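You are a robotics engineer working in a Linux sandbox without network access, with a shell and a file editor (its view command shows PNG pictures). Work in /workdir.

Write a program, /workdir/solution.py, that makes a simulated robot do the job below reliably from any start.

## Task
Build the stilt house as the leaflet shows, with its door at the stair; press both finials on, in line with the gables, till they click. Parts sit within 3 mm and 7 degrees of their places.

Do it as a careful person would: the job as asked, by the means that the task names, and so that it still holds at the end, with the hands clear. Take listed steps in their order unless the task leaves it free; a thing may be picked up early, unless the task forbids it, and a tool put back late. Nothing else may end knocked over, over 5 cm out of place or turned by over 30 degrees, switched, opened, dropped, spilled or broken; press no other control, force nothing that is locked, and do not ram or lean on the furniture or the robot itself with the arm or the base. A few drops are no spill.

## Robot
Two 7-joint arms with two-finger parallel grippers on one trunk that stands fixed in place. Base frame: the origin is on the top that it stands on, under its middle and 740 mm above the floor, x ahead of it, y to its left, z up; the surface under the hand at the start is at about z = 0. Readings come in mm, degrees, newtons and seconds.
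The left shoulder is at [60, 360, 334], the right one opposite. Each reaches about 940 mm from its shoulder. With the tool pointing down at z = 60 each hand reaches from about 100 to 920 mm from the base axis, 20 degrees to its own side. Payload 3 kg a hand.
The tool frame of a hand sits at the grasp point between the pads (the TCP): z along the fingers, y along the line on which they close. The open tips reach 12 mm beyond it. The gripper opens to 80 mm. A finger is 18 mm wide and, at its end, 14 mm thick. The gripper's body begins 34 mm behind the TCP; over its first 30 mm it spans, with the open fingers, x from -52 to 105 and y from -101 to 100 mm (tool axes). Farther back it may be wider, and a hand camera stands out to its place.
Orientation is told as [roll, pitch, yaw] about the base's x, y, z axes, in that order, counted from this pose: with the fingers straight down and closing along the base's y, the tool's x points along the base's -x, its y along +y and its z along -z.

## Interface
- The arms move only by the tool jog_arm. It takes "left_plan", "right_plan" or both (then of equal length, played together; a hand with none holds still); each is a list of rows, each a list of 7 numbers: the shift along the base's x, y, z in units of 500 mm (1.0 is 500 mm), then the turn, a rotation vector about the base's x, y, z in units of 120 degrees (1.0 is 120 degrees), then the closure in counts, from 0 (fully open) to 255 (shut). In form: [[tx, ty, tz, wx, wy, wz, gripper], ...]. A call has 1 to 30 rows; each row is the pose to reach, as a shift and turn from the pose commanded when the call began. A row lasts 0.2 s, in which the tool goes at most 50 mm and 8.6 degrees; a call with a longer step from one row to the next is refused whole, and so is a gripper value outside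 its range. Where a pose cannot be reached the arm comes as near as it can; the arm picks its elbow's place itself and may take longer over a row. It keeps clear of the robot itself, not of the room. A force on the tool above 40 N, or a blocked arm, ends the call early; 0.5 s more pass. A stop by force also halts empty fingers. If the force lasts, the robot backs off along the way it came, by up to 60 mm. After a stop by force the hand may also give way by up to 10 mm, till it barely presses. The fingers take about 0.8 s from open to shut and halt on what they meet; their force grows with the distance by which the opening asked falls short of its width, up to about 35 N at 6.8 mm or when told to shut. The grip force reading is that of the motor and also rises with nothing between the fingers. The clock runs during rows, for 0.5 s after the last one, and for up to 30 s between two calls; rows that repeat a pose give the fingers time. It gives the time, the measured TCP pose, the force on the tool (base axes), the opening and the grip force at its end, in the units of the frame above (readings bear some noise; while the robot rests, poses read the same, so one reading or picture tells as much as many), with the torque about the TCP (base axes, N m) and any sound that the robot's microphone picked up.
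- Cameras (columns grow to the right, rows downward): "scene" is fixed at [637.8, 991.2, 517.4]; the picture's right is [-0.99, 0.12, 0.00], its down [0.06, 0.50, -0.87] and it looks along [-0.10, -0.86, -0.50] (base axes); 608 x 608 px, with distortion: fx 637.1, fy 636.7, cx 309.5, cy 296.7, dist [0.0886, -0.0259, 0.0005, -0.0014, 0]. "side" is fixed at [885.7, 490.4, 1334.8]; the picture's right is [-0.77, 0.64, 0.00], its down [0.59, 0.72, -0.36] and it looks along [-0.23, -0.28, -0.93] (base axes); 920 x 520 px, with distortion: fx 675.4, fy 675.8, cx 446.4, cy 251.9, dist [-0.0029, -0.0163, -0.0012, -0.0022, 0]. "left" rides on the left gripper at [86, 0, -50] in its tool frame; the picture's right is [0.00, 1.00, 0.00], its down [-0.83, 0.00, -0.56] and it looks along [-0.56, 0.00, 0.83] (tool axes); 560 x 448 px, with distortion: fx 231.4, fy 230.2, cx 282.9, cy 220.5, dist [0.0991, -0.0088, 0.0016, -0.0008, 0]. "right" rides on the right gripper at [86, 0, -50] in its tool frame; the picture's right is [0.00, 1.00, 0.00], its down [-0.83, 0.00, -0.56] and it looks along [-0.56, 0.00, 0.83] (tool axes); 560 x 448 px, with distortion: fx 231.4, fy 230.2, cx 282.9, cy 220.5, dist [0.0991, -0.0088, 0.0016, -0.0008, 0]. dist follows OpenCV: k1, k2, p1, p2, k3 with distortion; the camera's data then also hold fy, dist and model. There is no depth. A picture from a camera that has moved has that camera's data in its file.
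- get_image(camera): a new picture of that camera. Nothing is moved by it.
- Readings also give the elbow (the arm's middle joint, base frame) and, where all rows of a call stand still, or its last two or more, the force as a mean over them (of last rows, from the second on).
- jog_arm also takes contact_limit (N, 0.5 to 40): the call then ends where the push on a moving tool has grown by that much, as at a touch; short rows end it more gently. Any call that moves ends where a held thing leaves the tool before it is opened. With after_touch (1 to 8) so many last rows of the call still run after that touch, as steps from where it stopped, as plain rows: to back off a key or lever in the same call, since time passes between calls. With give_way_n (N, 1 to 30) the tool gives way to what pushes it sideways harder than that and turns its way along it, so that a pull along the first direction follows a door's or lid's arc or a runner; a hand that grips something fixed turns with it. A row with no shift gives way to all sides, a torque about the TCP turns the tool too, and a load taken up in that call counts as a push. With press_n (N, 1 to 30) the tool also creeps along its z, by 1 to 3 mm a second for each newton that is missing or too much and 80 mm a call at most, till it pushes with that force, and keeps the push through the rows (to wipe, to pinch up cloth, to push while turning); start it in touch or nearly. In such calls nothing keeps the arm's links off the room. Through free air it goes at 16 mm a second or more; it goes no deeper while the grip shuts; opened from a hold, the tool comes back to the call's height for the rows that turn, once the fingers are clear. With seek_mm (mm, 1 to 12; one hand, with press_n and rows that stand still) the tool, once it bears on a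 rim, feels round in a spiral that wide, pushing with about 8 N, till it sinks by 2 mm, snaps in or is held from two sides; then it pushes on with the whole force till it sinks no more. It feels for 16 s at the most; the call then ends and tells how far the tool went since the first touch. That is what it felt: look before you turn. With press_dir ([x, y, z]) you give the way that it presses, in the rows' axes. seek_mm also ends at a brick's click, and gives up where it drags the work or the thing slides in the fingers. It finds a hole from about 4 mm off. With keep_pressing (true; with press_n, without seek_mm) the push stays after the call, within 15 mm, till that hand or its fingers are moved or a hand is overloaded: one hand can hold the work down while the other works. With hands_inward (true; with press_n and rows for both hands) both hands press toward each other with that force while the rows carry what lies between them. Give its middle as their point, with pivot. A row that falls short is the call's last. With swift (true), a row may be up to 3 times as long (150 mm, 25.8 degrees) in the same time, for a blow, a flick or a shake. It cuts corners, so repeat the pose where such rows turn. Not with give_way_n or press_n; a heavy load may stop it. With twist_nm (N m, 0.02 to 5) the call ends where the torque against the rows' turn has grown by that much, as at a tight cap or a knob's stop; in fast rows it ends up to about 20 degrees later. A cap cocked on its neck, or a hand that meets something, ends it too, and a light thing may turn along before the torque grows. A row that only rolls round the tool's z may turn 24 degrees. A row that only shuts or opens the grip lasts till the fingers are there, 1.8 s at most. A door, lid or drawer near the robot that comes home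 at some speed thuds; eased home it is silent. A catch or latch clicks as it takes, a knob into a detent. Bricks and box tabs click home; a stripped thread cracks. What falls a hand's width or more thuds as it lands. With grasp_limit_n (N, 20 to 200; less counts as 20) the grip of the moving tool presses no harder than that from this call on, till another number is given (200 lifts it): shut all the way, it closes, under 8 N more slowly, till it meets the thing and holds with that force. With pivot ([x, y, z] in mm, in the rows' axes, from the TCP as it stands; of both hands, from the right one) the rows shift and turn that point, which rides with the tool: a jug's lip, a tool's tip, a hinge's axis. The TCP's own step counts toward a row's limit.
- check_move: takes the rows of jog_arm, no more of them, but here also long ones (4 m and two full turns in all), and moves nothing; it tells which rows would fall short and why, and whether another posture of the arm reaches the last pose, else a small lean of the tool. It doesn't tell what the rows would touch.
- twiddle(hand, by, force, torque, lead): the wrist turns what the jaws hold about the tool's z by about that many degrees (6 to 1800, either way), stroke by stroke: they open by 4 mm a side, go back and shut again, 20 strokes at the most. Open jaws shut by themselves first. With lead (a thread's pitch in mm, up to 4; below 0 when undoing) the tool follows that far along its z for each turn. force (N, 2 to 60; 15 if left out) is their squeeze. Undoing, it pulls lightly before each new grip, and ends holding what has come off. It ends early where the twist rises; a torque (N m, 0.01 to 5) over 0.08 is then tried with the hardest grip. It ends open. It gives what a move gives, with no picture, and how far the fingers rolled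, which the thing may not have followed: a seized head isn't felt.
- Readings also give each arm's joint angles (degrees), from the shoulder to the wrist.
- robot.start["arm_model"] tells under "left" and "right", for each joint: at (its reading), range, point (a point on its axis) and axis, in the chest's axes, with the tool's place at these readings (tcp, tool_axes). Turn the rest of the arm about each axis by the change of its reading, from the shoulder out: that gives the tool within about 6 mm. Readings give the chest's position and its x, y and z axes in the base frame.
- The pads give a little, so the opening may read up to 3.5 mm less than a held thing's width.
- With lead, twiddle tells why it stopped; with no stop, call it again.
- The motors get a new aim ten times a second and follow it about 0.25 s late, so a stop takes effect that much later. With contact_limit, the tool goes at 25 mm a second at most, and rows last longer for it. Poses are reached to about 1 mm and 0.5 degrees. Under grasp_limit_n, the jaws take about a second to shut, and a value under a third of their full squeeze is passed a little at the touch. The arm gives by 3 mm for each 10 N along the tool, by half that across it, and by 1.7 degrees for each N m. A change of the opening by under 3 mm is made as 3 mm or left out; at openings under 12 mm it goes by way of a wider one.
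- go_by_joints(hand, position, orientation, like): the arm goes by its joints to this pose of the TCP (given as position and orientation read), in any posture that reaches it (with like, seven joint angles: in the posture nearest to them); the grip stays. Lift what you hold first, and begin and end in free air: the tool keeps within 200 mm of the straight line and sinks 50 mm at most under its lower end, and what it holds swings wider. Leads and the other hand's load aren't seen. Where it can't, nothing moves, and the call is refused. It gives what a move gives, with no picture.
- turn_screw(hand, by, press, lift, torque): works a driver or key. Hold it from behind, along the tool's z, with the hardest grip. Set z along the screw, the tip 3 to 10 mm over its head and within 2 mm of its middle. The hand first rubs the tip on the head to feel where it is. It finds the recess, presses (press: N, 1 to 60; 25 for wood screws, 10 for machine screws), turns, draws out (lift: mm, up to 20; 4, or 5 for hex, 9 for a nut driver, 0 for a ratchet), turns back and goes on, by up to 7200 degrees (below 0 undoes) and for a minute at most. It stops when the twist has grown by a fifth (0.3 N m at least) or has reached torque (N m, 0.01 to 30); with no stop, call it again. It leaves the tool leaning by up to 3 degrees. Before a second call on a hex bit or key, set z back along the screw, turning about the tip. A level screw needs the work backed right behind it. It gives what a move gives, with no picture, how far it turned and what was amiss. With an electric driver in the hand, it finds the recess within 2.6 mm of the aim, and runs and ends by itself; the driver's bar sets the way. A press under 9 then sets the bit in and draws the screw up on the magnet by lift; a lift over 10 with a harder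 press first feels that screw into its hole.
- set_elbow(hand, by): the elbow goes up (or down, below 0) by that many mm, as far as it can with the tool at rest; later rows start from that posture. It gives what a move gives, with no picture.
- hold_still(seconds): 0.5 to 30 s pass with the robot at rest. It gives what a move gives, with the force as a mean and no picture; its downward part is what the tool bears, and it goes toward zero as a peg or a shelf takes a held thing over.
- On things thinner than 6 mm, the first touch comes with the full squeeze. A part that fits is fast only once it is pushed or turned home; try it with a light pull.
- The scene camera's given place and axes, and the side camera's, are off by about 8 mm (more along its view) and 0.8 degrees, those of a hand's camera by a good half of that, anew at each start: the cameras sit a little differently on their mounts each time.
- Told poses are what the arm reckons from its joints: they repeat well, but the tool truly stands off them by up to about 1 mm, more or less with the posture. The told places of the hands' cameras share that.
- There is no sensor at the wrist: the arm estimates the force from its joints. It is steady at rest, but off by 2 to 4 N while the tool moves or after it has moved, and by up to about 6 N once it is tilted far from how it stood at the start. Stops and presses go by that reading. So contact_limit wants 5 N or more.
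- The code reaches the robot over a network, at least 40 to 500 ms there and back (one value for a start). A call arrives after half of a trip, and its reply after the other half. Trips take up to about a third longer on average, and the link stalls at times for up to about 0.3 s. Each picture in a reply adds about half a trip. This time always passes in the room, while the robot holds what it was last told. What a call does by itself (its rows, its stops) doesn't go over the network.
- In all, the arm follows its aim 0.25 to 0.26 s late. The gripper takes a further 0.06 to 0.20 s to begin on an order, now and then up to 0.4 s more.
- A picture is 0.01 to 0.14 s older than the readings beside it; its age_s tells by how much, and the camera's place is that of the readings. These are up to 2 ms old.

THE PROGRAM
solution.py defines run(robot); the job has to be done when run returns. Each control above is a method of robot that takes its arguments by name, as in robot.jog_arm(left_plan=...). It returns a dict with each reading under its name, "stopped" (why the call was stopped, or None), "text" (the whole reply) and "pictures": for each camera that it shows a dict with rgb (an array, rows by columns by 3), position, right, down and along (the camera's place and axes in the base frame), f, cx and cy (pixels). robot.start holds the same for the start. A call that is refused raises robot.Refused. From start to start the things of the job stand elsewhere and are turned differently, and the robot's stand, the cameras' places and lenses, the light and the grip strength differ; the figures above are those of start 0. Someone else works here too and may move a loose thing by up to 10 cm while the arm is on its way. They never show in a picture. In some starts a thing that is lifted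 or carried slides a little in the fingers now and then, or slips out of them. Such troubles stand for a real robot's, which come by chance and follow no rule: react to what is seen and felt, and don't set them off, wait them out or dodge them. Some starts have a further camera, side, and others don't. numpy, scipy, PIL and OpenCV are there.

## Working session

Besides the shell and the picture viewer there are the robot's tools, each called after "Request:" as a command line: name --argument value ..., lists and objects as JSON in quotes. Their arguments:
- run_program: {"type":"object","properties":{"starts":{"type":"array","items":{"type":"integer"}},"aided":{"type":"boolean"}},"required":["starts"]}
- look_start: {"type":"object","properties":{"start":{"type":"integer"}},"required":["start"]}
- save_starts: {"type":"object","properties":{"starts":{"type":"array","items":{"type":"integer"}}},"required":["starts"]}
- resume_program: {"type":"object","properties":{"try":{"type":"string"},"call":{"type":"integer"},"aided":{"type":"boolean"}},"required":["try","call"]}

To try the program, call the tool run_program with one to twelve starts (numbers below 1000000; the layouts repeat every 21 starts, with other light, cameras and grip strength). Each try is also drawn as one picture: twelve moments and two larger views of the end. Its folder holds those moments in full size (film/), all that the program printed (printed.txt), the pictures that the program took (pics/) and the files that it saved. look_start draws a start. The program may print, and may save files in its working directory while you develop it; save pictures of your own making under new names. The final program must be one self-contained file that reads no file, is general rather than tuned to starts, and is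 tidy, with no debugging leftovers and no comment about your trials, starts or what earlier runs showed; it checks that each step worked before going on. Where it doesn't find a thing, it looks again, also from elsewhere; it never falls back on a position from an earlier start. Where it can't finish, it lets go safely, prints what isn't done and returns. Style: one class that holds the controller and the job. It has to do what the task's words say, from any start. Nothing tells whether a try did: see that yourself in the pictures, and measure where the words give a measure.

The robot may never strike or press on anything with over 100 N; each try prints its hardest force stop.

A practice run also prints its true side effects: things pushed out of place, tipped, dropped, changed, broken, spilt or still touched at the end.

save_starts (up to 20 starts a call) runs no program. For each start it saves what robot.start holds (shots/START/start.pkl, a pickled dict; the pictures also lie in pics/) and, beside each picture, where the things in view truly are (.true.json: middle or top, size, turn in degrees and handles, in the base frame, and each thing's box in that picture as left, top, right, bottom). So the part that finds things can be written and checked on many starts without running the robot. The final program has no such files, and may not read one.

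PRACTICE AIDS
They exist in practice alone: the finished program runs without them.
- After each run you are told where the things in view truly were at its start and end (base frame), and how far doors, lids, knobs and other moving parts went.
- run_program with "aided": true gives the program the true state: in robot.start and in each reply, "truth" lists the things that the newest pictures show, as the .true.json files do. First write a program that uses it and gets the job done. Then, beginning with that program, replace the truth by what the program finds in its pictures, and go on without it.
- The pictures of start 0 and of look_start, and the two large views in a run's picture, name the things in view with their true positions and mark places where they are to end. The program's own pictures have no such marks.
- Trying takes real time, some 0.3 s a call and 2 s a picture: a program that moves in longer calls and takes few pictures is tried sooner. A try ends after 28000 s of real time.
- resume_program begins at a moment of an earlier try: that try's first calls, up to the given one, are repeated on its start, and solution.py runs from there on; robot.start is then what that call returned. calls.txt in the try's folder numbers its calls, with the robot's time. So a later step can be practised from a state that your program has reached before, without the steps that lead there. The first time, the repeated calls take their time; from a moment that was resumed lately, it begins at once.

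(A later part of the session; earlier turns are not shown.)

```bash
cd /workdir; python - <<'E'
import re
def sub(f,a,b):
    s=open(f).read(); assert s.count(a)==1,(f,a,s.count(a)); open(f,'w').write(s.replace(a,b))
sub('src/p0_head.py',"""        self.things = []
        self.board = None
""","""        self.things, self.missing = [], []
        self.board = self.table = None
        self.clicked = False
""")
sub('src/p2_shapes.py',"""        return self.make_shape(solids, lambda *_: "yellow", [socket], step=1, colour="yellow",
                               symmetry=2, pinches=[((0, 0, 11), axis, 16, (3, 6, 9, 12.5))
                                                    for axis in np.eye(3)[:2]])
""","""        return self.make_shape(solids, lambda *_: "yellow", [socket], step=1, colour="yellow",
                               symmetry=2, pinches=[((0, 0, z), axis, 16, (3, 6, 9, 12))
                                                    for z in (9, 11) for axis in np.eye(3)[:2]])
""")
sub('src/p4_motion.py',"""            self.note_readings(reply)
            self.check_hold(arm)
""","""            self.note_readings(reply)
            self.clicked |= "click" in reply["text"]
            if arm.load and arm.opening < arm.width - 3.5:
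                self.lose(arm.load, "has left the fingers")
""")
sub('src/p4_motion.py',"""    def check_hold(self, arm):
        if arm.load and arm.opening < arm.width - 3.5:
            arm.load.lost, kind, arm.load = True, arm.load.kind, None
            raise RuntimeError(f"the {kind} has left the fingers")
""","""    def glide(self, arm, goal, step=ROW_SHIFT, **options):
        return self.jog(arm, self.line(arm.tool, goal, step), **options)
""")
sub('src/p5_views.py',"seat=None, lost=False)","seat=None)")
sub('src/p8_plan.py',"""                    if self.box_gap(self.hand_boxes(width + 6), tool, [part], most=3) > 2:
""","""                    if all(self.box_gap(self.hand_boxes(width + slack), tool, [part], 3) > gap
                           for slack, gap in ((6, 2), (1, 0.3))):
""")
s=open('src/p8_plan.py').read()
a=s.index('    def room_at'); b=s.index('    # ------------------------------------------------------------------ the watching hand')
s=s[:a]+'''    def room_at(self, thing, pose, grasp, slacks, least):
        """A cost for how tight it is to come down on a part at a pose, and the best opening."""
        tool, things = pose @ inv(grasp.pose), self.standing(thing)
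        part, best = self.changed(thing, pose=pose), (np.inf, None)
        for slack in slacks:
            opening, gap = min(grasp.width + 2 * slack, self.FULL_OPENING), np.inf
            for passing in (self.raised(tool, height) for height in (0, 12, 30, 60)):
                gap = min(gap, self.hand_gap(passing, opening, things, most=10))
                if gap < least:
                    break
                if self.box_gap(self.hand_boxes(opening), passing, [part], most=2) < least:
                    break
            else:
                best = min(best, (max(0, 9 - gap) ** 2 + 1.5 * (slacks[-1] - slack), opening))
            if gap < least:
                break
        if best[1] and self.free_share(self.carry(tool, self.CAMERA_PLACE),
                                       self.middle(part)[None], things)[0] < 1:
            return best[0] + 25, best[1]
        return best

    def access(self, arm, thing, pose, grasp, opening):
        """An arm's stances at a part with this pose and clear above it, or None if it has none."""
        tool, things = pose @ inv(grasp.pose), self.standing(thing)
        stance = self.stance(arm, tool, opening=opening, load=thing, grasp=grasp.pose)
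        if not stance:
            return None
        for rise in range(30, 200, 10):
            top = self.raised(tool, rise)
            if min(self.hand_gap(top, opening, things + [self.changed(thing, pose=pose)]),
                   self.load_gap(thing.shape, top @ grasp.pose, things)) >= self.TRAVEL_GAP:
                break
        way = self.follow(stance, self.line(tool, top))
        if not way or min(self.link_gap(each, things) for each in [stance] + way) < self.TRAVEL_GAP:
            return None
        return Record(low=stance, top=way[-1], rise=rise)

    def awkwardness(self, arm, tool):
        """A cost for a pose that grows with its lean and turn, and across the robot's middle."""
        return (self.lean(tool, (0, 0, -1)) ** 1.5 / 8 + 0.02 * abs(self.twist(self.TOOL_DOWN, tool))
                + 0.15 * max(0, -tool[1, 3] * np.sign(arm.points[0, 1])))

    def holder(self, thing):
        return next((arm for arm in self.arms.values() if arm.load is thing), None)

    def move_options(self, thing, goals, grasps):
        """Arms, grips and goals for moving a part, each with a cost that leaves the room aside."""
        holder = self.holder(thing)
        if holder:
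            grasps = [Record(pose=holder.grasp, width=holder.width, cost=0)]
        for arm, grasp in itertools.product([holder] if holder else self.arms.values(), grasps):
            tool = thing.pose @ inv(grasp.pose)
            if holder or self.lean(tool, (0, 0, -1)) < 65:
                cost = grasp.cost + self.awkwardness(arm, tool)
                for index, goal in enumerate(goals):
                    end = goal @ inv(grasp.pose)
                    if self.lean(end, (0, 0, -1)) < 95:
                        yield cost + self.awkwardness(arm, end), arm, grasp, index

    def plan_move(self, thing, goals, grasps=None):
        """An arm, a grip and one of the goals that suit each other, with room to spare, or None.

        The cheapest options are checked first for room, which adds to their cost, then for reach.
        """
        options = list(self.move_options(thing, goals, grasps or self.grasps(thing.shape)))
        held, known = self.holder(thing) is not None, {}

        def once(method, *key, arguments):
            if (method, *key) not in known:
                known[method, *key] = method(*arguments)
            return known[method, *key]

        queue = [(cost, number, None) for number, (cost, *_) in enumerate(options)]
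        heapq.heapify(queue)
        while queue:
            cost, number, openings = heapq.heappop(queue)
            _, arm, grasp, index = options[number]
            ends, found = [(thing.pose, (4, 7, 10)), (goals[index], (3, 5, 8))][held:], []
            for pose, slacks in ends:
                key = (pose @ inv(grasp.pose) + 0.013).round(1).tobytes()
                if openings is None:
                    least = 0.5 if held else 2
                    found.append(once(self.room_at, key, arguments=(thing, pose, grasp, slacks, least)))
                    cost += found[-1][0]
                else:
                    found.append(once(self.access, arm.name, key,
                                      arguments=(arm, thing, pose, grasp, openings[len(found)])))
                if cost == np.inf or not found[-1]:
                    break
            else:
                if openings is not None:
                    return Record(arm=arm, grasp=grasp, index=index, pick=found[0], place=found[-1])
                heapq.heappush(queue, (cost, number, [opening for _, opening in found]))
        return None

    def free_spots(self, thing):
        """Spots on the table with room about them for a part, the handiest first."""
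        spots = np.mgrid[350:700:40, -200:560:40].reshape(2, -1).T.astype(float)
        spots = spots[-(spots @ self.table[:, :2].T + self.table[:, 2]).max(axis=1) > 10]
        others = np.vstack([self.carry(each.pose, each.shape.cloud.T[::5])[:, :2]
                            for each in self.standing(thing)])
        room = cdist(spots, others).min(axis=1) - thing.shape.radius
        costs = 0.15 * abs(spots[:, 0] - 540) + 0.1 * abs(spots[:, 1] - 300) - np.minimum(room, 90)
        return [spots[k] for k in np.argsort(costs) if room[k] > 15]

    def plan_detour(self, thing, goals, rests):
        """A move to a spot on the table, and the pose there, from which a part can reach a goal."""
        for spot in self.free_spots(thing)[:9:3]:
            poses = [self.pose((*spot, 0), (0, 0, yaw)) @ rest
                     for rest in rests for yaw in range(0, 360, 30)]
            poses = [self.moved(pose, -(pose[:3, :3] @ thing.shape.middle) * (1, 1, 0)) for pose in poses]
            while poses and (plan := self.plan_move(thing, poses)):
                start, thing.pose = thing.pose, poses.pop(plan.index)
                holder = self.holder(thing)
                plan.arm.load = None
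                onward = self.plan_move(thing, goals)
                pose, thing.pose, plan.arm.load = thing.pose, start, holder and thing
                if onward:
                    return plan, pose
        return None, None

'''+s[b:]
open('src/p8_plan.py','w').write(s)
sub('src/p5_views.py',"""        for thing in things:
            ball = np.append""","""        return np.minimum(free, self.free_share(origin, points, things))

    def free_share(self, origin, points, things):
        \"\"\"The share of each way from the origin to a point at which it first enters a thing.\"\"\"
        free = np.full(len(points), np.inf)
        for thing in things:
            ball = np.append""")
E
cat > src/p91_handle.py <<'E'

    # ------------------------------------------------------------------ picking and placing

    def house(self):
        return [self.board] + [thing for thing in self.things if thing.seat]

    def lose(self, thing, reason):
        """Puts a thing down as missing, and ends the present attempt."""
        if self.holder(thing):
            self.holder(thing).load = None
        self.things = self.without(self.things, [thing])
        self.missing.append(thing)
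        thing.seat = None
        raise RuntimeError(f"the {thing.kind} {reason}")

    def confirm(self, thing, views):
        """Measures a lying part anew."""
        turn = thing.kind != "jar"
        merit = self.search_about(thing, views, thing.pose, self.spread((2, 2, 0), (0, 0, 3 * turn)),
                                  self.on_level(2, 4 * turn))
        if merit < self.LEAST_MERIT:
            self.lose(thing, "is not where it was")

    def lift(self, arm, rise):
        """Takes a tool straight up, slowly at first."""
        start = arm.tool
        self.jog(arm, self.line(start, self.raised(start, 15), 5)
                 + self.line(self.raised(start, 15), self.raised(start, rise), 20))

    def grip(self, thing, plan):
        """Comes down on a part and shuts the fingers on it."""
        arm, opening = plan.arm, plan.pick.low.opening
        tool = thing.pose @ inv(plan.grasp.pose)
        self.glide(arm, self.raised(tool, plan.pick.rise))
        if self.glide(arm, tool, 10, contact_limit=9):
            self.set_opening(arm, 0)
            if abs(arm.opening - plan.grasp.width) < 3:
                arm.load, arm.grasp, arm.width = thing, inv(arm.tool) @ thing.pose, plan.grasp.width
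                return
            self.set_opening(arm, opening)
        self.lift(arm, plan.pick.rise)
        self.lose(thing, "is not felt where it was seen")

    def approach(self, plan):
        self.set_opening(plan.arm, plan.pick.low.opening)
        self.travel(plan.arm, plan.pick.top.tool)

    def pick(self, thing, plan):
        self.approach(plan)
        self.confirm(thing, [self.look(plan.arm)])
        self.grip(thing, plan)
        self.lift(plan.arm, plan.pick.rise)

    def both_views(self, arm):
        """A view of each hand, and the house measured anew as the working hand sees it."""
        views = [self.look(arm), self.look(self.other(arm))]
        views[0].play, views[1].play = 0.15, 1.0
        self.fit(views, [(self.house(), self.spread((1.5, 1.5, 0.4), (0.02, 0.02, 0.5)))], (5, 3, 2))
        return views

    def measure_load(self, arm, views, base=None):
        """Measures how a part sits in the fingers, and where the part that is to bear it is."""
        load, start = arm.load, arm.load.pose
        slack = self.spread((1.5, 0.5, 1.5), (0.7, 2, 0.7), arm.tool)
        slide = self.spread((4, 0.3, 5), (0.5, 7, 0.5), arm.tool)
        merit = self.search_about(load, views, arm.tool, slide, slack)
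        if merit < self.LEAST_MERIT:
            load.pose = start
        groups = [([load], slack)]
        if base:
            groups.append(([base], self.spread((0.4, 0.4, 0.3), (0.1, 0.1, 0.3))))
        if base and base is not self.board:
            groups.append((self.without(self.house(), [base]), self.spread(0.2, 0.05)))
        self.fit(views, groups, (3, 2, 1.5, 1.5))
        arm.grasp = inv(arm.tool) @ load.pose

    def lower(self, arm, goal, entry):
        """Lowers a held part into its place. Tells how far above it the part has stopped."""
        tool = goal @ inv(arm.grasp)
        self.glide(arm, self.raised(tool, entry + 2), 5)
        self.glide(arm, self.raised(tool, -0.8), 1.5, contact_limit=8)
        return arm.tool[2, 3] - tool[2, 3]

    def release(self, arm, access):
        arm.load = None
        self.set_opening(arm, access.low.opening)
        self.lift(arm, access.rise)

    def put_down(self, arm, pose):
        """Sets a held part down on the table."""
        thing = arm.load
        for _ in range(2):
            plan = self.plan_move(thing, [pose])
            if not plan:
                raise RuntimeError(f"the {thing.kind} cannot be set down as it is held")
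            self.travel(arm, plan.place.top.tool)
            self.measure_load(arm, [self.look(arm)])
        self.lower(arm, self.raised(pose, -2), 8)
        self.release(arm, plan.place)
        thing.pose = pose

    def insert(self, arm, seat, twin):
        """Carries a held part over its seat and sets it in, feeling about if it does not go in."""
        thing = arm.load
        rounds = ([], [(0, 0)], [(0, 0), *self.oval(0, 0, 1.1, 6)], self.oval(0, 0, 2.2, 10))
        self.travel(arm, self.way_in(thing, seat, twin).top.tool)
        self.post_watcher(thing, self.way_in(thing, seat, twin), seat.entry + 7)
        for offsets in rounds:
            self.measure_load(arm, self.both_views(arm), seat.base)
            access, goal = self.way_in(thing, seat, twin), seat.base.pose @ seat.pose @ twin
            for offset in offsets:
                if self.lower(arm, self.moved(goal, (*offset, 0)), seat.entry) < 0.35 * seat.entry:
                    self.release(arm, access)
                    return
            self.glide(arm, self.raised(goal @ inv(arm.grasp), seat.entry + 7), 15)
        self.lift(arm, 30)
        raise RuntimeError(f"the {thing.kind} does not go in")

    def way_in(self, thing, seat, twin):
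        """The stances for setting a held part into a seat."""
        plan = self.plan_move(thing, [seat.base.pose @ seat.pose @ twin])
        if not plan:
            raise RuntimeError(f"the {thing.kind} has slid too far in the fingers")
        return plan.place

    def check_seat(self, arm, thing, pose):
        """Looks whether a part that was let go sits at its pose."""
        anchor = self.board.pose
        views = self.both_views(arm)
        thing.pose = pose = self.board.pose @ inv(anchor) @ pose
        turn = 0 if thing.kind == "jar" else 3
        self.fit(views, [([thing], self.spread(1.5, (2, 2, turn)))], (4, 3, 2, 1.5, 1.5))
        shift, turn = self.difference(pose, thing.pose)
        return self.merit(thing, views) > self.LEAST_MERIT and norm(shift) < 2.3 and norm(turn) < 5

    def press_on(self, finial, seat):
        """Takes a finial that stands loose on its peg by its cross, turns it and presses it home."""
        cross = self.pose((0, 0, 25.5), (0, 0, 90)) @ self.TOOL_DOWN
        grasps = [Record(pose=inv(twin @ cross), width=4, cost=0) for twin in finial.shape.twins]
        home = seat.base.pose @ seat.pose
        twin = min(finial.shape.twins, key=lambda each: abs(self.twist(finial.pose, home @ each)))
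        plan = self.plan_move(finial, [home @ twin], grasps)
        if not plan:
            raise RuntimeError("no hand can turn the finial")
        arm = plan.arm
        self.approach(plan)
        self.post_watcher(finial, plan.pick, 0)
        self.check_seat(arm, finial, finial.pose)
        self.grip(finial, plan)
        turn = self.twist(finial.pose, seat.base.pose @ seat.pose @ twin)
        self.glide(arm, self.moved(arm.tool, turn=(0, 0, turn)))
        self.clicked = False
        for force in (8, 12, 16, 20, 25, 30):
            self.jog(arm, [arm.tool] * 8, press_n=force)
            if self.clicked:
                break
        self.release(arm, plan.place)
        self.check_seat(arm, finial, seat.base.pose @ seat.pose)
E
cat > src/p92_job.py <<'E'

    # ------------------------------------------------------------------ the job

    def seats(self):
        """The leaflet's steps: each part, what bears it, its place there, and how deep it goes in."""
        steps = [("stilt", "board", (x, y, 6), 0, 12) for y in (44, 2) for x in (-44, 44)]
        steps += [("floor", "board", (0, 23, 66), 0, 11),
                  ("window wall", "floor", (0, 35.5, 8), 0, 8),
                  ("door wall", "floor", (0, -35.5, 8), 0, 8),
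                  ("gable", "floor", (-59.5, 0, 8), 90, 8), ("gable", "floor", (59.5, 0, 8), 90, 8),
                  ("jar", "board", (47, -62, 13), 0, 5), ("stair", "board", (0, -53.5, 13), 0, 5),
                  ("roof", "floor", (0, 0, 40.3), 0, 12),
                  ("finial", "roof", (-57, 0, 82), 0, 8), ("finial", "roof", (57, 0, 82), 0, 8)]
        return [Record(kind=kind, base=self.of_kind(base)[0], entry=entry,
                       pose=self.pose(place, (0, 0, yaw))) for kind, base, place, yaw, entry in steps]

    def of_kind(self, kind):
        return [thing for thing in self.things if thing.kind == kind]

    def twins(self, seat):
        """The ways in which a part may go into its seat; a finial first goes on loose, turned anyhow."""
        if seat.kind == "finial":
            return [self.pose((0, 0, 2.5), (0, 0, yaw)) for yaw in range(0, 360, 20)]
        return self.shapes[seat.kind].twins

    def goals(self, seat):
        return [seat.base.pose @ seat.pose @ twin for twin in self.twins(seat)]

    def choose(self, seat):
        """A part for a seat and a plan for it; a part that lies badly is first laid elsewhere."""
        things = [thing for thing in self.of_kind(seat.kind) if not thing.seat]
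        things = [thing for thing in things if self.holder(thing)] or things
        things.sort(key=lambda thing: -thing.pose[0, 3])
        for thing in things:
            if plan := self.plan_move(thing, self.goals(seat)):
                return thing, plan
        for thing in things:
            plan, pose = self.plan_detour(thing, self.goals(seat), self.first_rests(seat.kind))
            if plan:
                if not self.holder(thing):
                    self.pick(thing, plan)
                self.put_down(plan.arm, pose)
                if plan := self.plan_move(thing, self.goals(seat)):
                    return thing, plan
        raise RuntimeError(f"no grip is found for the {seat.kind}")

    def fill(self, seat):
        thing, plan = self.choose(seat)
        twin = self.twins(seat)[plan.index]
        if not self.holder(thing):
            self.post_watcher(thing, plan.place, seat.entry + 7, plan.pick)
            self.pick(thing, plan)
        self.insert(plan.arm, seat, twin)
        self.check_seat(plan.arm, thing, seat.base.pose @ seat.pose @ twin)
        thing.seat = seat
        if seat.kind == "finial":
            self.press_on(thing, seat)

    def build(self):
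        self.take_stock()
        for seat in self.seats():
            self.fill(seat)
        for arm in self.arms.values():
            self.park(arm)


def run(robot):
    StiltHouseBuilder(robot).build()
E
python - <<'E'
def sub(f,a,b):
    s=open(f).read(); assert s.count(a)==1,(f,a,s.count(a)); open(f,'w').write(s.replace(a,b))
s=open('src/p8_plan.py').read()
a=s.index('    def post_watcher')
s=s[:a]+'''    def post_watcher(self, thing, access, height, *others):
        """Takes the other hand to where it sees a part that is held that high over a low stance.

        It keeps clear of the working arm's stances in that access and in the others.
        """
        worker = self.changed(access.low, tool=self.raised(access.low.tool, height))
        thing = self.changed(thing, pose=worker.tool @ worker.grasp)
        stances = [stance for each in (access, *others) for stance in (each.low, each.top)]
        watcher, posts = self.other(worker), []
        side = np.sign(watcher.points[0, 1])
        tools = [self.view_pose(self.middle(thing), distance, -side * heading, dip)
                 for heading in range(-10, 191, 20) for distance in (250, 300, 370, 450)
                 for dip in (12, 28, 42)]
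        for stance in [watcher] + [self.stance(watcher, tool) for tool in tools]:
            if (stance and min(self.gap_between(stance, each) for each in stances) > 30
                    and self.hand_gap(stance.tool, stance.opening, self.standing()) > 20
                    and self.link_gap(stance, self.standing()) > 20):
                worth = self.watch_worth(stance, worker, thing)
                posts.append((worth * (1.5 if stance is watcher else 1), stance.tool))
        for _, tool in sorted(posts, key=lambda post: -post[0])[:8]:
            if self.try_travel(watcher, tool):
                return
        self.park(watcher)
'''
open('src/p8_plan.py','w').write(s)
sub('src/p0_head.py',"    TRAVEL_GAP = 14.0\n","    LEAST_MERIT = 0.3\n    TRAVEL_GAP = 14.0\n")
sub('src/p90_stock.py',"""        self.calibrate(views, parts, (4, 3, 2, 1.5, 1.5))
""","""        self.calibrate(views, parts, (4, 3, 2, 1.5, 1.5))
        self.table = ConvexHull([self.middle(thing)[:2] for thing in parts]).equations
""")
E
cat > dev/logs.py <<'E'
def _fill(s, seat, *a, **k): checkpoint(s, f'{s.robot.n}'); print(f'== {seat.kind} {seat.number} @call {s.robot.n} t={s.robot.clock:.0f}')
wrap('fill', before=_fill)
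wrap('find', lambda s, r, c, kind, *a, **k: print(f'{kind[:6]} {r[1]:.2f}', r[0] and s.middle(r[0]).round().astype(int), end='; '))
wrap('take_stock', lambda s, r, c: print('\neyes', *[dd(s, np.eye(4), a.eye) for a in s.arms.values()]))
wrap('search_about', lambda s, r, *a, **k: setattr(s, 'm', r))
wrap('approach', before=lambda s, r: print(' plan', f'{r.arm.name} c{r.grasp.cost:.0f} lean {s.lean(r.pick.low.tool,(0,0,-1)):.0f}/{s.lean(r.place.low.tool,(0,0,-1)):.0f} open {r.pick.low.opening:.0f}/{r.place.low.opening:.0f}'))
wrap('confirm', lambda s, r, c, t, *a: print(f' [{s.robot.n}] confirm m{s.m:.2f}', dd(s, c, t.pose)), lambda s, t, *a: t.pose)
wrap('grip', lambda s, r, c, t, p: print(f' gripped w{p.arm.opening:.1f}'))
def _load(s, r, c, arm, views, base=None):
    m = s.m; s.merit(arm.load, views); print(f' [{s.robot.n}] load m{m:.2f}/{s.m:.2f}', dd(s, c[0], arm.grasp), 'base', base and dd(s, c[1], base.pose), 'vis', [int(s.visible_edges(v, arm.load, s.things)[3].sum()) for v in views])
wrap('measure_load', _load, lambda s, arm, views, base=None: (arm.grasp, base and base.pose))
wrap('lower', lambda s, r, c, arm, goal, *a: print(f' lower {r:.1f} F', arm.force, 'off', s.difference(goal, arm.tool @ arm.grasp)[0]))
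wrap('put_down', lambda s, r, c, arm, pose: print(' put down', pose[:3, 3]))
wrap('check_seat', lambda s, r, c, arm, t, pose: print(f' [{s.robot.n}] seat {r} m{s.m:.2f}', dd(s, s.board.pose @ inv(c) @ pose, t.pose)), lambda s, *a: s.board.pose)
wrap('jog', lambda s, r, c, arm, poses, **k: 'press_n' in k and print(f' press {k} F', arm.force, (arm.tool - c)[:3, 3], arm.opening, s.clicked), lambda s, arm, *a, **k: arm.tool)
E
cat > dev/fake.py <<'E'
"""kinematic stand-in: plans the whole job on a saved layout without pictures"""
import sys; sys.path.insert(0,'/workdir/dev'); sys.path.insert(0,'/tmp')
from off import *
from scipy.spatial import ConvexHull
from scipy.spatial.transform import Rotation
import json,traceback
def layout(s):
    th={}
    for f in sum([glob.glob(f'/workdir/shots/{k}/pics/*.true.json') for k in (s+21,s)],[]):
        for t in json.load(open(f))['things']:
            key=[k for k in th if k[0]==t['name'] and norm(np.subtract(k[1],t['centre']))<10]
            th[key[0] if key else (t['name'],tuple(t['centre']))]=t
    b=B(NS(start=pickle.load(open(f'/workdir/shots/{s}/start.pkl','rb')))); b.things=[true_thing(b,t) for t in th.values()]
    for h,a in b.arms.items(): b.make_view(a,b.robot.start['pictures'][h])
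    b.table=ConvexHull([b.middle(t)[:2] for t in b.things if t.kind!='leaflet']).equations
    for t in list(b.things):
        if t.kind=='stilt': b.things.append(b.make_thing('stilt rack',t.pose))
        elif t.kind in('gable','door wall','window wall'): b.things.append(b.make_thing('wall rack',t.pose))
    if not any(t.kind=='leaflet' for t in b.things): b.things.append(b.make_thing('leaflet',b.pose((225,50,0),(0,0,0))))
    b.board=b.of_kind('board')[0]
    return b
def faked(b,log):
    b.rowcount=0
    def jog(arm,poses,**k):
        b.rowcount+=len(poses)+3
        st=b.follow(arm,poses)
        if st is None: log.append(f'!reach {arm.name}'); return False
        if poses: arm.tool,arm.joints=poses[-1],st[-1].joints
        arm.opening=80*(1-arm.closure/255) if arm.closure<255 else b.width
        if arm.load: arm.load.pose=arm.tool@arm.grasp
        g=b.gap_between(arm,b.other(arm))
        if g<5: log.append(f'!arms {g:.0f}')
        if 'press_n' in k: b.clicked=True
        return True
    b.jog=jog
    def look(arm): arm.view=b.changed(b.imagined_view(arm,b.other(arm)),tool=arm.tool); return arm.view
    b.look=look; b.fit=lambda *a,**k:None; b.merit=lambda *a,**k:0.9; b.search_about=lambda *a,**k:0.9; b.take_stock=lambda:None
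    grip=b.grip
    def g(t,p):
        b.width=p.grasp.width; grip(t,p); a,c=p.pick.low,p.place.low
        log.append(f"{t.kind[:4]} {p.arm.name[0]} {b.lean(a.tool,(0,0,-1)):.0f}/{b.lean(c.tool,(0,0,-1)):.0f}"+''.join(f' g{x:.0f}' for x in [min(b.hand_gap(e.tool,e.opening,b.standing(t)) for e in(a,c))] if x<8))
    b.grip=g
    lower=b.lower
    def l(arm,goal,entry):
        if len(b.free_spots(arm.load))>=0: log[-1]+=' v%d/%d'%tuple(b.visible_edges(a.view,arm.load,b.things)[3].sum() for a in(arm,b.other(arm)))
        return lower(arm,goal,entry)
    b.lower=l
    pd=b.put_down
    def p(arm,pose): pd(arm,pose); log[-1]+=f' ASIDE'
    b.put_down=p
if __name__=='__main__':
    for s in map(int,sys.argv[1:]):
        b=layout(s); log=[]; faked(b,log); t0=time.time()
        try: b.build()
        except Exception as e: log.append('FAIL '+(str(e) if isinstance(e,RuntimeError) else traceback.format_exc()))
        print(s,f'{time.time()-t0:.0f}s {b.rowcount*.2:.0f}s','; '.join(log),flush=True)
E
cd dev; python fake.py 0 6
```

```text
0 20s 415s stil r 0/0 v152/80; stil r 0/0 v152/92; stil r 0/0 v152/56; stil r 10/10 v147/53; floo l 0/0 v369/375; wind l 0/0 g6 v104/366; door r 0/0 g8 v142/403; gabl r 0/0 v115/212; gabl r 0/0 v115/247; jar l 20/20 g5 v164/65; stai l 40/40 g3; !arms -0 v169/50; !arms -2; !arms -4; !arms -4; roof l 0/0 v462/339; fini l 40/50 g6 v169/86; fini l 0/0; fini r 0/90 g2 v239/101; fini l 0/0
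6 22s 364s stil r 0/0 v152/56; stil r 0/0 v152/85; stil r 10/10 v148/65; stil r 10/10 v147/44; floo l 0/0 v369/364; wind r 10/10 v121/413; door r 0/0 g8 v142/422; gabl r 0/0 v115/245; gabl r 0/0 v115/249; jar l 0/0 v228/100 ASIDE; jar l 20/20 g5 v165/101; stai l 30/30 g4 v269/59; roof l 0/0 v462/333; fini l 40/50 v169/67; fini l 0/0; fini l 30/60 g8 v178/66; FAIL the left hand finds no way
```

```bash
cd /workdir; cat > dev/ed.py <<'E'
def sub(f,a,b):
    import glob
    f=glob.glob(f'/workdir/src/{f}*')[0] if '/' not in f else f
    s=open(f).read(); assert s.count(a)==1,(f,a,s.count(a)); open(f,'w').write(s.replace(a,b))
def method(f,name,new):
    """replaces a whole method (or deletes it)"""
    import glob,re
    f=glob.glob(f'/workdir/src/{f}*')[0]; s=open(f).read()
    m=re.search(r'(    @staticmethod\n)?    def '+name+r'\(.*?(?=\n    (def |@|# ---)|\n\ndef |\Z)',s,re.S); assert m,name
    new=new.strip('\n'); open(f,'w').write(s[:m.start()]+(new+'\n'+s[m.end():] if new else s[m.end()+1:]))
E
cd dev; python - <<'E'
from ed import *
method('p7','stance','''
    def stance(self, arm, tool, **changes):
        """An arm as it would stand with its tool at a pose, or None if it does not reach it."""
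        shift, turn = self.difference(arm.tool, tool)
        near = norm(shift) < 200 and norm(turn) < 20
        joints = self.solve(arm, tool, arm.joints, 15) if near else self.posture_for(arm, tool)
        if joints is None or abs(arm.limits - joints[:, None]).min() < (2.5 if near else 6):
            return None
        return self.changed(arm, tool=tool, joints=joints, **changes)
''')
sub('p8',"return Record(arm=arm, grasp=grasp, index=index, pick=found[0], place=found[-1])","return Record(arm=arm, grasp=grasp, index=index, cost=cost,\n                                  pick=found[0], place=found[-1])")
sub('p8',"def plan_move(self, thing, goals, grasps=None):","def plan_move(self, thing, goals, grasps=None, dearest=np.inf):")
sub('p8',"        while queue:\n","        while queue and queue[0][0] < dearest:\n")
sub('p8',"onward = self.plan_move(thing, goals)","onward = self.plan_move(thing, goals, dearest=self.FAIR_COST)")
sub('p0',"    TRAVEL_GAP = 14.0\n","    FAIR_COST = 150\n    TRAVEL_GAP = 14.0\n")
sub('p92',"""            if plan := self.plan_move(thing, self.goals(seat)):
                return thing, plan
        for thing in things:
""","""            if plan := self.plan_move(thing, self.goals(seat), dearest=self.FAIR_COST):
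                return thing, plan
        for thing in things:
""")
sub('p92',"""                if plan := self.plan_move(thing, self.goals(seat)):
                    return thing, plan
        raise""","""            if plan := self.plan_move(thing, self.goals(seat)):
                return thing, plan
        raise""")
sub('/workdir/dev/fake.py',"""{b.lean(c.tool,(0,0,-1)):.0f}"+""","""{b.lean(c.tool,(0,0,-1)):.0f} c{p.cost:.0f}"+""")
sub('/workdir/dev/fake.py',"""'; '.join(log),flush""","""'; '.join(l for l in log if not (l[:6] in('stil r','gabl r','floo l','roof l','wind r','door r') and ' g' not in l and '/0 ' not in l[-6:]+' ' and 'ASIDE' not in l)),flush""")
E
(python fake.py 0 1 2 3 4 5 6 7 8 9 10 > /tmp/f1.txt 2>&1 &  OMP_NUM_THREADS=1 python fake.py 11 12 13 14 15 16 17 18 19 20 > /tmp/f2.txt 2>&1; wait); cat /tmp/f1.txt /tmp/f2.txt
```

```text
0 4s 96s stil r 0/0 c14; FAIL the stilt has slid too far in the fingers
1 12s 235s door r 0/0 c23 g8 v142/427; gabl l 0/0 c18 v115/216; !reach left; FAIL the jar is not felt where it was seen
2 18s 368s door r 0/0 c31 g8 v142/426; jar l 20/20 c48 g5 v151/79; stai l 30/30 c85 g4 v270/58; fini l 40/50 c94 g7 v171/60; fini l 0/0 c5; fini l 40/50 c94 v171/77; fini l 0/0 c3
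3 5s 146s wind l 0/0 c31 g6; FAIL the window wall has slid too far in the fingers
4 22s 396s wind l 10/10 c33 v120/395; door l 0/0 c27 g8 v141/441; gabl l 0/0 c20 v115/183; gabl l 0/0 c20 v115/205; jar l 20/20 c52 g5 v163/69; stai l 40/40 c115 g3 v168/92; fini l 20/70 c111 g5 v210/93; fini l 0/0 c3; fini l 40/50 c96 g7 v169/81; fini l 0/0 c2
5 20s 397s door r 0/0 c21 g8 v141/425; gabl l 0/0 c18 v115/215; jar l 20/20 c45 g5 v164/53; stai l 30/30 c86 g4 v269/118; fini l 40/50 c91 v172/79; fini l 0/0 c0; fini l 40/50 c98 g7 v169/80; fini l 0/0 c1
6 3s 88s stil r 0/0 c12; FAIL the stilt has slid too far in the fingers
7 20s 387s door l 0/0 c28 g8 v142/370; gabl l 0/0 c19 v115/214; jar l 20/20 c46 g5 v164/60; stai l 30/30 c85 g4 v269/119; fini l 20/70 c96 v211/88; fini l 0/0 c1; fini l 20/70 c97; FAIL the left hand finds no way
8 40s 259s door r 0/0 c22 g8 v141/417; gabl l 0/0 c19 v115/211; jar l 20/20 c44 g5 v164/116; FAIL no grip is found for the stair
9 18s 402s door r 0/0 c25 g8 v141/389; gabl l 0/0 c18 v115/195; jar l 20/20 c47 g5 v164/48; stai l 30/30 c85 g4 v269/124; fini l 40/50 c99 g6 v169/27; fini l 0/0 c1; fini l 40/50 c91 v172/77; fini l 0/0 c0
10 11s 239s wind l 10/10 c33 v106/343; door r 0/0 c26 g8 v104/385; jar l 20/20 c44 g5; FAIL the jar has slid too far in the fingers
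11 13s 242s stil r 0/0 c23 g8 v152/83; door l 0/0 c26 g8 v142/408; jar l 20/20 c43 g5; FAIL the jar has slid too far in the fingers
12 13s 266s door r 0/0 c28 g8 v140/407; gabl l 0/0 c18 v115/216; jar l 20/20 c42 g5 v164/103; stai l 30/30 c83 g4; FAIL the stair has slid too far in the fingers
13 18s 353s door r 0/0 c26 g8 v142/430; gabl l 0/0 c18 v115/218; jar l 20/20 c45 g5 v164/55; stai l 40/40 c112 g3 v168/115; fini l 40/50 c96 g7 v169/80; fini l 0/0 c1; FAIL no grip is found for the finial
14 31s 296s wind l 10/10 c33 v121/352; door l 0/0 c26 g8 v141/433; jar l 20/20 c52 g5 v164/54; stai l 30/30 c54 g8 v327/0 ASIDE; stai l 40/40 c113 g3; FAIL the left hand finds no way
15 10s 215s wind l 0/0 c37 g6 v141/384; door r 0/0 c24 g8 v141/384; gabl r 0/0 c17; FAIL the gable has slid too far in the fingers
16 3s 89s FAIL the stilt has slid too far in the fingers
17 20s 371s door r 0/0 c29 g8 v104/436; jar l 20/20 c43 g5 v164/99; stai l 10/10 c23 g7 v341/154 ASIDE; stai l 40/40 c118 g3 v169/25; fini l 40/50 c95 g7 v169/83; fini l 0/0 c2; fini l 20/70 c131 g5; FAIL the finial has slid too far in the fingers
18 14s 281s wind l 0/0 c37 g6 v141/376; door r 0/0 c24 g8 v145/388; jar l 20/20 c45 g5 v164/72; !reach left; FAIL the stair is not felt where it was seen
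19 13s 268s stil l 0/0 c31 v152/68; wind l 10/10 c26 v108/412; door l 0/0 c19 g8 v104/359; gabl l 0/0 c12 v115/244; gabl l 10/10 c71 g2 v99/173; FAIL the left hand finds no way
20 17s 331s door r 0/0 c25 g8 v141/425; gabl l 0/0 c19 v115/204; jar l 20/20 c45 g5 v164/53; stai l 40/40 c113 g3 v168/114; fini l 40/50 c96 g7 v169/76; FAIL the left hand finds no way
```

```bash
cd /workdir/dev; python - <<'E'
from rp import *
from scipy.spatial.transform import Rotation as Ro
for r in('010','011'):
    run,R,SN=records(r); b=B(NS(start=START(R))); print({h:a.limits.tolist() for h,a in b.arms.items()}) if r=='010' else 0
    b.note_readings(R[0][2] if r=='010' else R[1][2])
    for n,(name,kw,rep) in enumerate(R):
        if name=='jog_arm':
            h='left' if 'left_plan' in kw else 'right'; a=b.arms[h]; rows=np.array(kw[h+'_plan'])
            poses=[b.moved(a.tool,x[:3]*500,x[3:6]*120) for x in rows]; st=b.follow(a,poses); j0=a.joints
            b.note_readings(rep); pf=b.posture_for(a,a.tool)
            if abs(a.joints-j0).max()>25 and (r=='011' or n>100): print(n,h[0],a.joints.round().astype(int),'pred',st and (st[-1].joints-a.joints).round().astype(int),'plain',None if pf is None else (pf-a.joints).round().astype(int))
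E
```

```text
{'left': [[-164.0, 164.0], [-99.0, 99.0], [-164.0, 164.0], [6.0, 174.0], [-164.0, 164.0], [-33.0, 179.0], [-209.0, 119.0]], 'right': [[-164.0, 164.0], [-99.0, 99.0], [-164.0, 164.0], [6.0, 174.0], [-164.0, 164.0], [-33.0, 179.0], [-209.0, 119.0]]}
105 r [ 56  34 -13 108  11  40 -72] pred [ 3  0 -3  0  3  0 -2] plain [-12  -1  13   0 -11  -1   7]
118 r [  21   62    2   34   20  101 -127] pred [ 0 -2  0  4  0 -2  0] plain [-1 -1  3  1 -2 -1  0]
120 l [ 36  34 -33 123  35  32  36] pred [-1  0  1  0 -2 -1  1] plain [-35  -6  33   2 -34  -5  23]
140 l [  16   17   -3  113   35   58 -118] pred [0 0 0 0 0 0 0] plain [-10   0  10   0  -3  -1   2]
142 r [ 33  21 -11 131  30  27 -93] pred [ 1  0 -1  0  0  0  0] plain [-18   0  18   1 -12  -2   9]
149 r [ 74  25 -34 121  19  30   9] pred [0 0 0 0 0 0 1] plain [-32  -4  32   1 -25  -1  17]
164 r [ 42  30 -21 118  19  35 -82] pred [ 1  0 -1  0  1  0 -1] plain [-21  -2  21   1 -18  -2  12]
171 r [ 68  30 -25 107  17  47  16] pred [ 1  0 -1  0  1  0 -1] plain [-23  -3  25   0 -17  -1  11]
186 r [ 50  13 -20 136   9  32 -67] pred [0 0 0 0 0 0 0] plain [-21  -1  21   0  -8   0   6]
193 r [ 62  29 -30  96  17  59  60] pred [-2  0  2  0 -1  0  1] plain [-26  -3  30   0 -17  -2  10]
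194 r [ 63  41 -33  81  23  65  98] pred [ 1  0 -1  0  1  0  0] plain [-24  -5  33   1 -23  -3  12]
208 r [ 48   7 -15 143   4  30 -52] pred [ 2  0 -2  0  0  0  0] plain [-15   0  15   0  -4   0   3]
216 r [ 68  19 -28 113  11  51  99] pred [ 1  0 -1  0  0 -1  0] plain [-26  -2  28   0 -11  -1   7]
230 l [  0 -21 -10 142  -4  58  -7] pred [ 2  0 -2  0 -1  0  1] plain [-11   0  10   0   4   0  -3]
231 r [ 42 -31 -49 141 -26  63   9] pred [-1  0  1  0  1  0  0] plain [-53  11  49   1  25  -5 -20]
5 r [ 48   7 -15 143   4  30 -52] pred [ 2  0 -2  0  0  0  0] plain [-15   0  15   0  -4   0   3]
13 r [ 69  19 -28 113  12  51  98] pred [0 0 0 0 0 0 0] plain [-26  -2  28   0 -12  -1   8]
27 r [ 39  25  -1 103  11  46 -55] pred [ 1  0 -1  0  1  0 -1] plain [-2  0  3  0 -2  0  1]
28 r [  28   37    9   82    8   67 -117] pred [-1  0  1  0 -1  0  1] plain [ 6  0 -7  0  5  0 -3]
30 l [  4  36 -20 120  70  14 -72] pred [ 1  0 -1  0  0  0  0] plain [-35  -3  31   7 -57 -14  42]
37 l [ 42  16  -6 143  73   4 -77] pred [ 2  0 -2  0  0  0  0] plain [-34   0  31   5 -31  -8  24]
47 l [ 40  16  -4 143  72   3 -76] pred [-1  0  1  0 -1  0  1] plain [-32   0  27   6 -35  -7  28]
52 l [ 23  51 -38  91  18  62 -54] pred [0 0 0 0 0 0 0] plain [-28  -8  35   0 -31  -1  18]
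59 l [ 82  14 -58 135  53  35  90] pred [ 0  0  1  0  0 -1  0] plain [-66  -7  66   2 -19  -8  12]
62 l [ 70  31 -43 130  78  34  72] pred [ 0  0  0  0 -1  0  1] plain [-62  -8  62   5 -38 -22  22]
69 l [ 83  15 -59 135  52  35  92] pred [0 0 0 0 0 0 0] plain [-66  -8  66   3 -19  -9  13]
81 l [ 88  20 -62 116  21  56  34] pred [ 59 -43 -50   0 -47   1  32] plain [-58 -10  62   1 -21  -3  14]
94 r [ -7 -20  -4 142  -2  58 -10] pred [-1  0  1  0  0  0  0] plain [-4  0  4  0  2  0 -1]
96 l [ 78  54 -68 163 -35 -15 -57] pred [ 0  0  0  0 -1  0  0] plain [-61 -39  48  -9 -70  46  43]
103 l [  16   48   -1   60   29  114 -145] pred [-1  0  1  0 -1  0  1] plain [-4  0  6  1 -4 -1  2]
116 l [ -1 -19  -7 142  -1  52 -22] pred [0 0 0 0 0 0 0] plain [-8  0  7  0  3  0 -2]
```

```bash
cd /workdir; cat > /tmp/e2.py <<'E'
def MAIN(s):
    def rep(tag,a,r,t0,c0):
        s.note_readings(r); print(tag,a.joints.round().astype(int),'dt %.1f'%(r['clock']-c0),(a.tool-t0)[:3,3],r[a.name+'_elbow'],[l[:100] for l in r['text'].split('\n') if not l.startswith(('left_','right_','chest','clock','left j','right j'))])
    s.park(s.arms['right']); a=s.arms['left']
    for p,yaw,tilt in (((560,250,300),-120,0),((420,400,300),100,0),((600,150,300),-100,40),((400,400,280),60,-35),((560,250,300),-130,0)):
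        g=s.pose(p,(0,0,yaw))@s.pose(turn=(0,tilt,0))@s.TOOL_DOWN
        print('go',s.try_travel(a,g),a.joints.round().astype(int),'plain',s.posture_for(a,g).round().astype(int),s.robot.last['left_elbow'])
        t0=a.tool; c0=s.robot.clock
        try:
            if yaw not in(-130,60): rep(' elbow',a,s.robot.set_elbow(hand='left',by=200),t0,c0)
            else: rep(' joints',a,s.robot.go_by_joints(hand='left',position=s.robot.last['left_position'],orientation=s.robot.last['left_orientation'],like=s.posture_for(a,g).tolist()),t0,c0)
        except s.robot.Refused as e: print(' refused',str(e)[:200])
E
cat > dev/build.sh <<'E'
#!/bin/bash
# build.sh final | dev ["extra python" | file]
cd /workdir
cat $(ls src/p*.py | LC_ALL=C sort) > solution.py
if [ "$1" != final ]; then cat dev/harness.py >> solution.py; if [ -f "$2" ]; then cat "$2" >> solution.py; else echo -e "$2" >> solution.py; fi; fi
python -c "import solution"
E
dev/build.sh dev /tmp/e2.py
```

```text
(no output)
```

Request:
run_program --starts '[0]' --aided true

```text
start 0: the program ran to its end; ended at 45 s after 15 calls; force stops 0; side effects: none; picture: runs/013_start0/film.png
truly, at the start (base frame, mm): garden board middle [557.0, 97.0, 9.0], turned -162.0 degrees; stilt middle [592.0, -245.0, 42.0], turned 90.0 degrees; stilt middle [544.0, -245.0, 42.0], turned 90.0 degrees; stilt middle [496.0, -245.0, 42.0], turned 90.0 degrees; stilt middle [448.0, -245.0, 42.0], turned 90.0 degrees; house floor middle [618.0, 347.0, 18.0], turned 59.0 degrees; window wall middle [558.0, -110.0, 37.0], turned 90.0 degrees; door wall middle [613.0, -110.0, 37.0], turned 90.0 degrees; gable middle [503.0, -110.0, 58.0], turned 90.0 degrees; gable middle [448.0, -110.0, 58.0], turned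 90.0 degrees; tiled stair middle [703.0, 481.0, 29.0], turned 53.0 degrees; model jar middle [622.0, 570.0, 17.0], turned -62.0 degrees; house roof middle [447.0, 314.0, 45.0], turned 90.0 degrees; crossed finial middle [426.0, 436.0, 8.0], turned -115.0 degrees; crossed finial middle [316.0, 353.0, 8.0], turned 172.0 degrees; leaflet middle [224.0, 53.0, 133.0], turned 102.0 degrees
truly, at the end (base frame, mm): garden board middle [557.0, 97.0, 9.0], turned -162.0 degrees; stilt middle [592.0, -245.0, 42.0], turned 90.0 degrees; stilt middle [544.0, -245.0, 42.0], turned 90.0 degrees; stilt middle [496.0, -245.0, 42.0], turned 90.0 degrees; stilt middle [448.0, -245.0, 42.0], turned 90.0 degrees; house floor middle [618.0, 347.0, 18.0], turned 59.0 degrees; window wall middle [558.0, -110.0, 37.0], turned 90.0 degrees; door wall middle [613.0, -110.0, 37.0], turned 90.0 degrees; gable middle [503.0, -110.0, 58.0], turned 90.0 degrees; gable middle [448.0, -110.0, 58.0], turned 90.0 degrees; tiled stair middle [703.0, 481.0, 29.0], turned 53.0 degrees; model jar middle [622.0, 570.0, 17.0], turned -62.0 degrees; house roof middle [447.0, 314.0, 45.0], turned 90.0 degrees; crossed finial middle [426.0, 436.0, 8.0], turned -115.0 degrees; crossed finial middle [316.0, 353.0, 8.0], turned 172.0 degrees; leaflet middle [224.0, 53.0, 133.0], turned 102.0 degrees
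go True [  16   -4   -3  128    0   56 -108] plain [  12   -4    0  128    0   56 -108] [118.9, 348.1, 655.1]
   [3] set_elbow stopped=None left hand out of reach, approached as far as the arm can: row 1
 elbow [  16   -4   -3  128    0   56 -107] dt 1.3 [-0.2 -0.4  0. ] [118.9, 348.1, 655.1] ['left hand out of reach, approached as far as the arm can: row 1']
go True [-18 -32  12 154   7  57  88] plain [ -6 -31   0 154   0  57  94] [-28.0, 313.0, 645.0]
   [6] set_elbow stopped=None left hand out of reach, approached as far as the arm can: row 1
 elbow [-18 -32  12 154   7  58  88] dt 1.3 [ 0.2 -0.3  0.1] [-28.2, 314.1, 644.9] ['left hand out of reach, approached as far as the arm can: row 1']
go True [ 15  17  20 104 -42  82 -51] plain [ 38  16  -6 105 -36  79 -55] [213.0, 290.0, 614.0]
   [9] set_elbow stopped=None left hand out of reach, approached as far as the arm can: row 1
 elbow [ 15  17  20 104 -42  82 -51] dt 1.3 [0.  0.2 0.3] [213.0, 291.0, 613.8] ['left hand out of reach, approached as far as the arm can: row 1']
go True [-28 -50  38 172  -4  33  66] plain [  6 -41  -2 169 -48  46  97] [-92.9, 221.1, 587.0]
 joints [  4 -41  -1 169 -47  45  95] dt 2.3 [-0.2  0.5 -0.3] [-84.9, 371.9, 626.0] []
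go True [100 -32 -80 126 -35  65 -92] plain [  12   -4    0  128    0   56 -118] [167.1, 501.1, 608.1]
 joints [  17   -4   -5  128    0   56 -118] dt 3.7 [ 0.  -0.3 -0.1] [120.1, 348.8, 655.0] []
END clock 45 cpu 1 real 29 calls 15
```

```bash
cd /workdir; ls runs/013_start0/film; cat runs/013_start0/calls.txt | tr '\n' ';'; cat > /tmp/e3.py <<'E'
def MAIN(s):
    a=s.arms['left']; j0=a.joints
    j=np.array([60,10,-30,115,40,85,-150.]); t=s.chain(a,j)[0]@s.TOOL_DOWN
    r=s.robot.go_by_joints(hand='left',position=t[:3,3].tolist(),orientation=Rotation.from_matrix(t[:3,:3]).as_euler('xyz',degrees=True).tolist(),like=j.tolist())
    s.note_readings(r); print(j0,a.joints,r['text'][:60],t[:3,3],a.tool[:3,3])
E
dev/build.sh dev /tmp/e3.py
```

```text
00_0s.png
01_6s.png
02_6s.png
03_13s.png
04_21s.png
05_21s.png
06_30s.png
07_30s.png
08_39s.png
09_45s.png
10_45s.png
11_45s.png
1 2.4 s jog_arm;2 6.4 s jog_arm;3 7.7 s set_elbow;4 12.6 s jog_arm;5 15.1 s jog_arm;6 16.4 s set_elbow;7 21.3 s jog_arm;8 23.4 s jog_arm;9 24.7 s set_elbow;10 29.7 s jog_arm;11 31.4 s jog_arm;12 33.7 s go_by_joints;13 38.9 s jog_arm;14 40.9 s jog_arm;15 44.6 s go_by_joints;
```

Request:
run_program --starts '[0]' --aided true

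```text
start 0: the program ran to its end; ended at 5 s after 1 calls; force stops 0; side effects: none; picture: runs/014_start0/film.png
truly, at the start (base frame, mm): garden board middle [557.0, 97.0, 9.0], turned -162.0 degrees; stilt middle [592.0, -245.0, 42.0], turned 90.0 degrees; stilt middle [544.0, -245.0, 42.0], turned 90.0 degrees; stilt middle [496.0, -245.0, 42.0], turned 90.0 degrees; stilt middle [448.0, -245.0, 42.0], turned 90.0 degrees; house floor middle [618.0, 347.0, 18.0], turned 59.0 degrees; window wall middle [558.0, -110.0, 37.0], turned 90.0 degrees; door wall middle [613.0, -110.0, 37.0], turned 90.0 degrees; gable middle [503.0, -110.0, 58.0], turned 90.0 degrees; gable middle [448.0, -110.0, 58.0], turned 90.0 degrees; tiled stair middle [703.0, 481.0, 29.0], turned 53.0 degrees; model jar middle [622.0, 570.0, 17.0], turned -62.0 degrees; house roof middle [447.0, 314.0, 45.0], turned 90.0 degrees; crossed finial middle [426.0, 436.0, 8.0], turned -115.0 degrees; crossed finial middle [316.0, 353.0, 8.0], turned 172.0 degrees; leaflet middle [224.0, 53.0, 133.0], turned 102.0 degrees
truly, at the end (base frame, mm): garden board middle [557.0, 97.0, 9.0], turned -162.0 degrees; stilt middle [592.0, -245.0, 42.0], turned 90.0 degrees; stilt middle [544.0, -245.0, 42.0], turned 90.0 degrees; stilt middle [496.0, -245.0, 42.0], turned 90.0 degrees; stilt middle [448.0, -245.0, 42.0], turned 90.0 degrees; house floor middle [618.0, 347.0, 18.0], turned 59.0 degrees; window wall middle [558.0, -110.0, 37.0], turned 90.0 degrees; door wall middle [613.0, -110.0, 37.0], turned 90.0 degrees; gable middle [503.0, -110.0, 58.0], turned 90.0 degrees; gable middle [448.0, -110.0, 58.0], turned 90.0 degrees; tiled stair middle [703.0, 481.0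, 29.0], turned 53.0 degrees; model jar middle [622.0, 570.0, 17.0], turned -62.0 degrees; house roof middle [447.0, 314.0, 45.0], turned 90.0 degrees; crossed finial middle [426.0, 436.0, 8.0], turned -115.0 degrees; crossed finial middle [316.0, 353.0, 8.0], turned 172.0 degrees; leaflet middle [224.0, 53.0, 133.0], turned 102.0 degrees
[ 14.4  -6.4   4.8 126.1   0.6  60.3  18.9] [  54.8    9.8  -24.6  114.8   39.4   84.8 -149.8] clock: 5.2
left_position: [427.1, 0.1, 293.4]
left_orientati [426.8   0.6 293.6] [427.1   0.1 293.4]
END clock 5 cpu 1 real 3 calls 1
```

```bash
cd /workdir; ls runs/014_start0/film; cat start0/pics/000_scene.json | head -c 600
```

```text
00_0s.png
01_0s.png
02_0s.png
03_5s.png
04_5s.png
05_5s.png
06_5s.png
07_5s.png
08_5s.png
09_5s.png
10_5s.png
11_5s.png
{"position": [637.8, 991.2, 517.4], "right": [-0.993, 0.1183, 0.0], "down": [0.0591, 0.4961, -0.8663], "along": [-0.1025, -0.8602, -0.4996], "f": 637.1, "cx": 309.5, "cy": 296.7, "fy": 636.7, "dist": [0.0886, -0.0259, 0.0005, -0.0014, 0], "model": "radial", "age_s": 0.112}
```

```bash
cd /workdir; cat > /tmp/e3.py <<'E'
def MAIN(s):
    s.park(s.arms['right']); a=s.arms['left']
    def go(j):
        j=np.array(j,float); j0=a.joints; t=s.chain(a,j)[0]@s.TOOL_DOWN; c0=s.robot.clock
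        def dev(j):
            P=np.array([s.chain(a,j0+(j-j0)*k)[0][:3,3] for k in np.linspace(0,1,30)]); u=s.unit(P[-1]-P[0]); d=P-P[0]
            return 'dev %.0f / %.0f sink %.0f'%(norm(d-np.outer((d@u).clip(0,norm(d[-1])),u),axis=1).max(),norm(d-np.outer(np.linspace(0,1,30),d[-1]),axis=1).max(),min(P[0,2],P[-1,2])-P[:,2].min())
        try:
            r=s.robot.go_by_joints(hand='left',position=t[:3,3].tolist(),orientation=Rotation.from_matrix(t[:3,:3]).as_euler('xyz',degrees=True).tolist(),like=j.tolist())
            s.note_readings(r); print(j,'->',a.joints.round(),dev(a.joints),'dt %.1f'%(r['clock']-c0))
        except s.robot.Refused as e: print(j,dev(j),'REFUSED',str(e)[:250])
    go([40,0,0,115,0,65,0])
    for e in(-75,-67,-60,-50):
        go([e,0,0,115,0,65,0])
        if a.joints[0]<0: go([0,0,0,115,0,65,0]); go([40,0,0,115,0,65,0])
    go([0,-10,0,115,0,75,110]); go([0,-10,0,115,0,75,-200]);  go([0,-10,0,115,0,130,-200]); go([0,-30,0,140,0,20,-100])
E
dev/build.sh dev /tmp/e3.py
```

```text
(no output)
```

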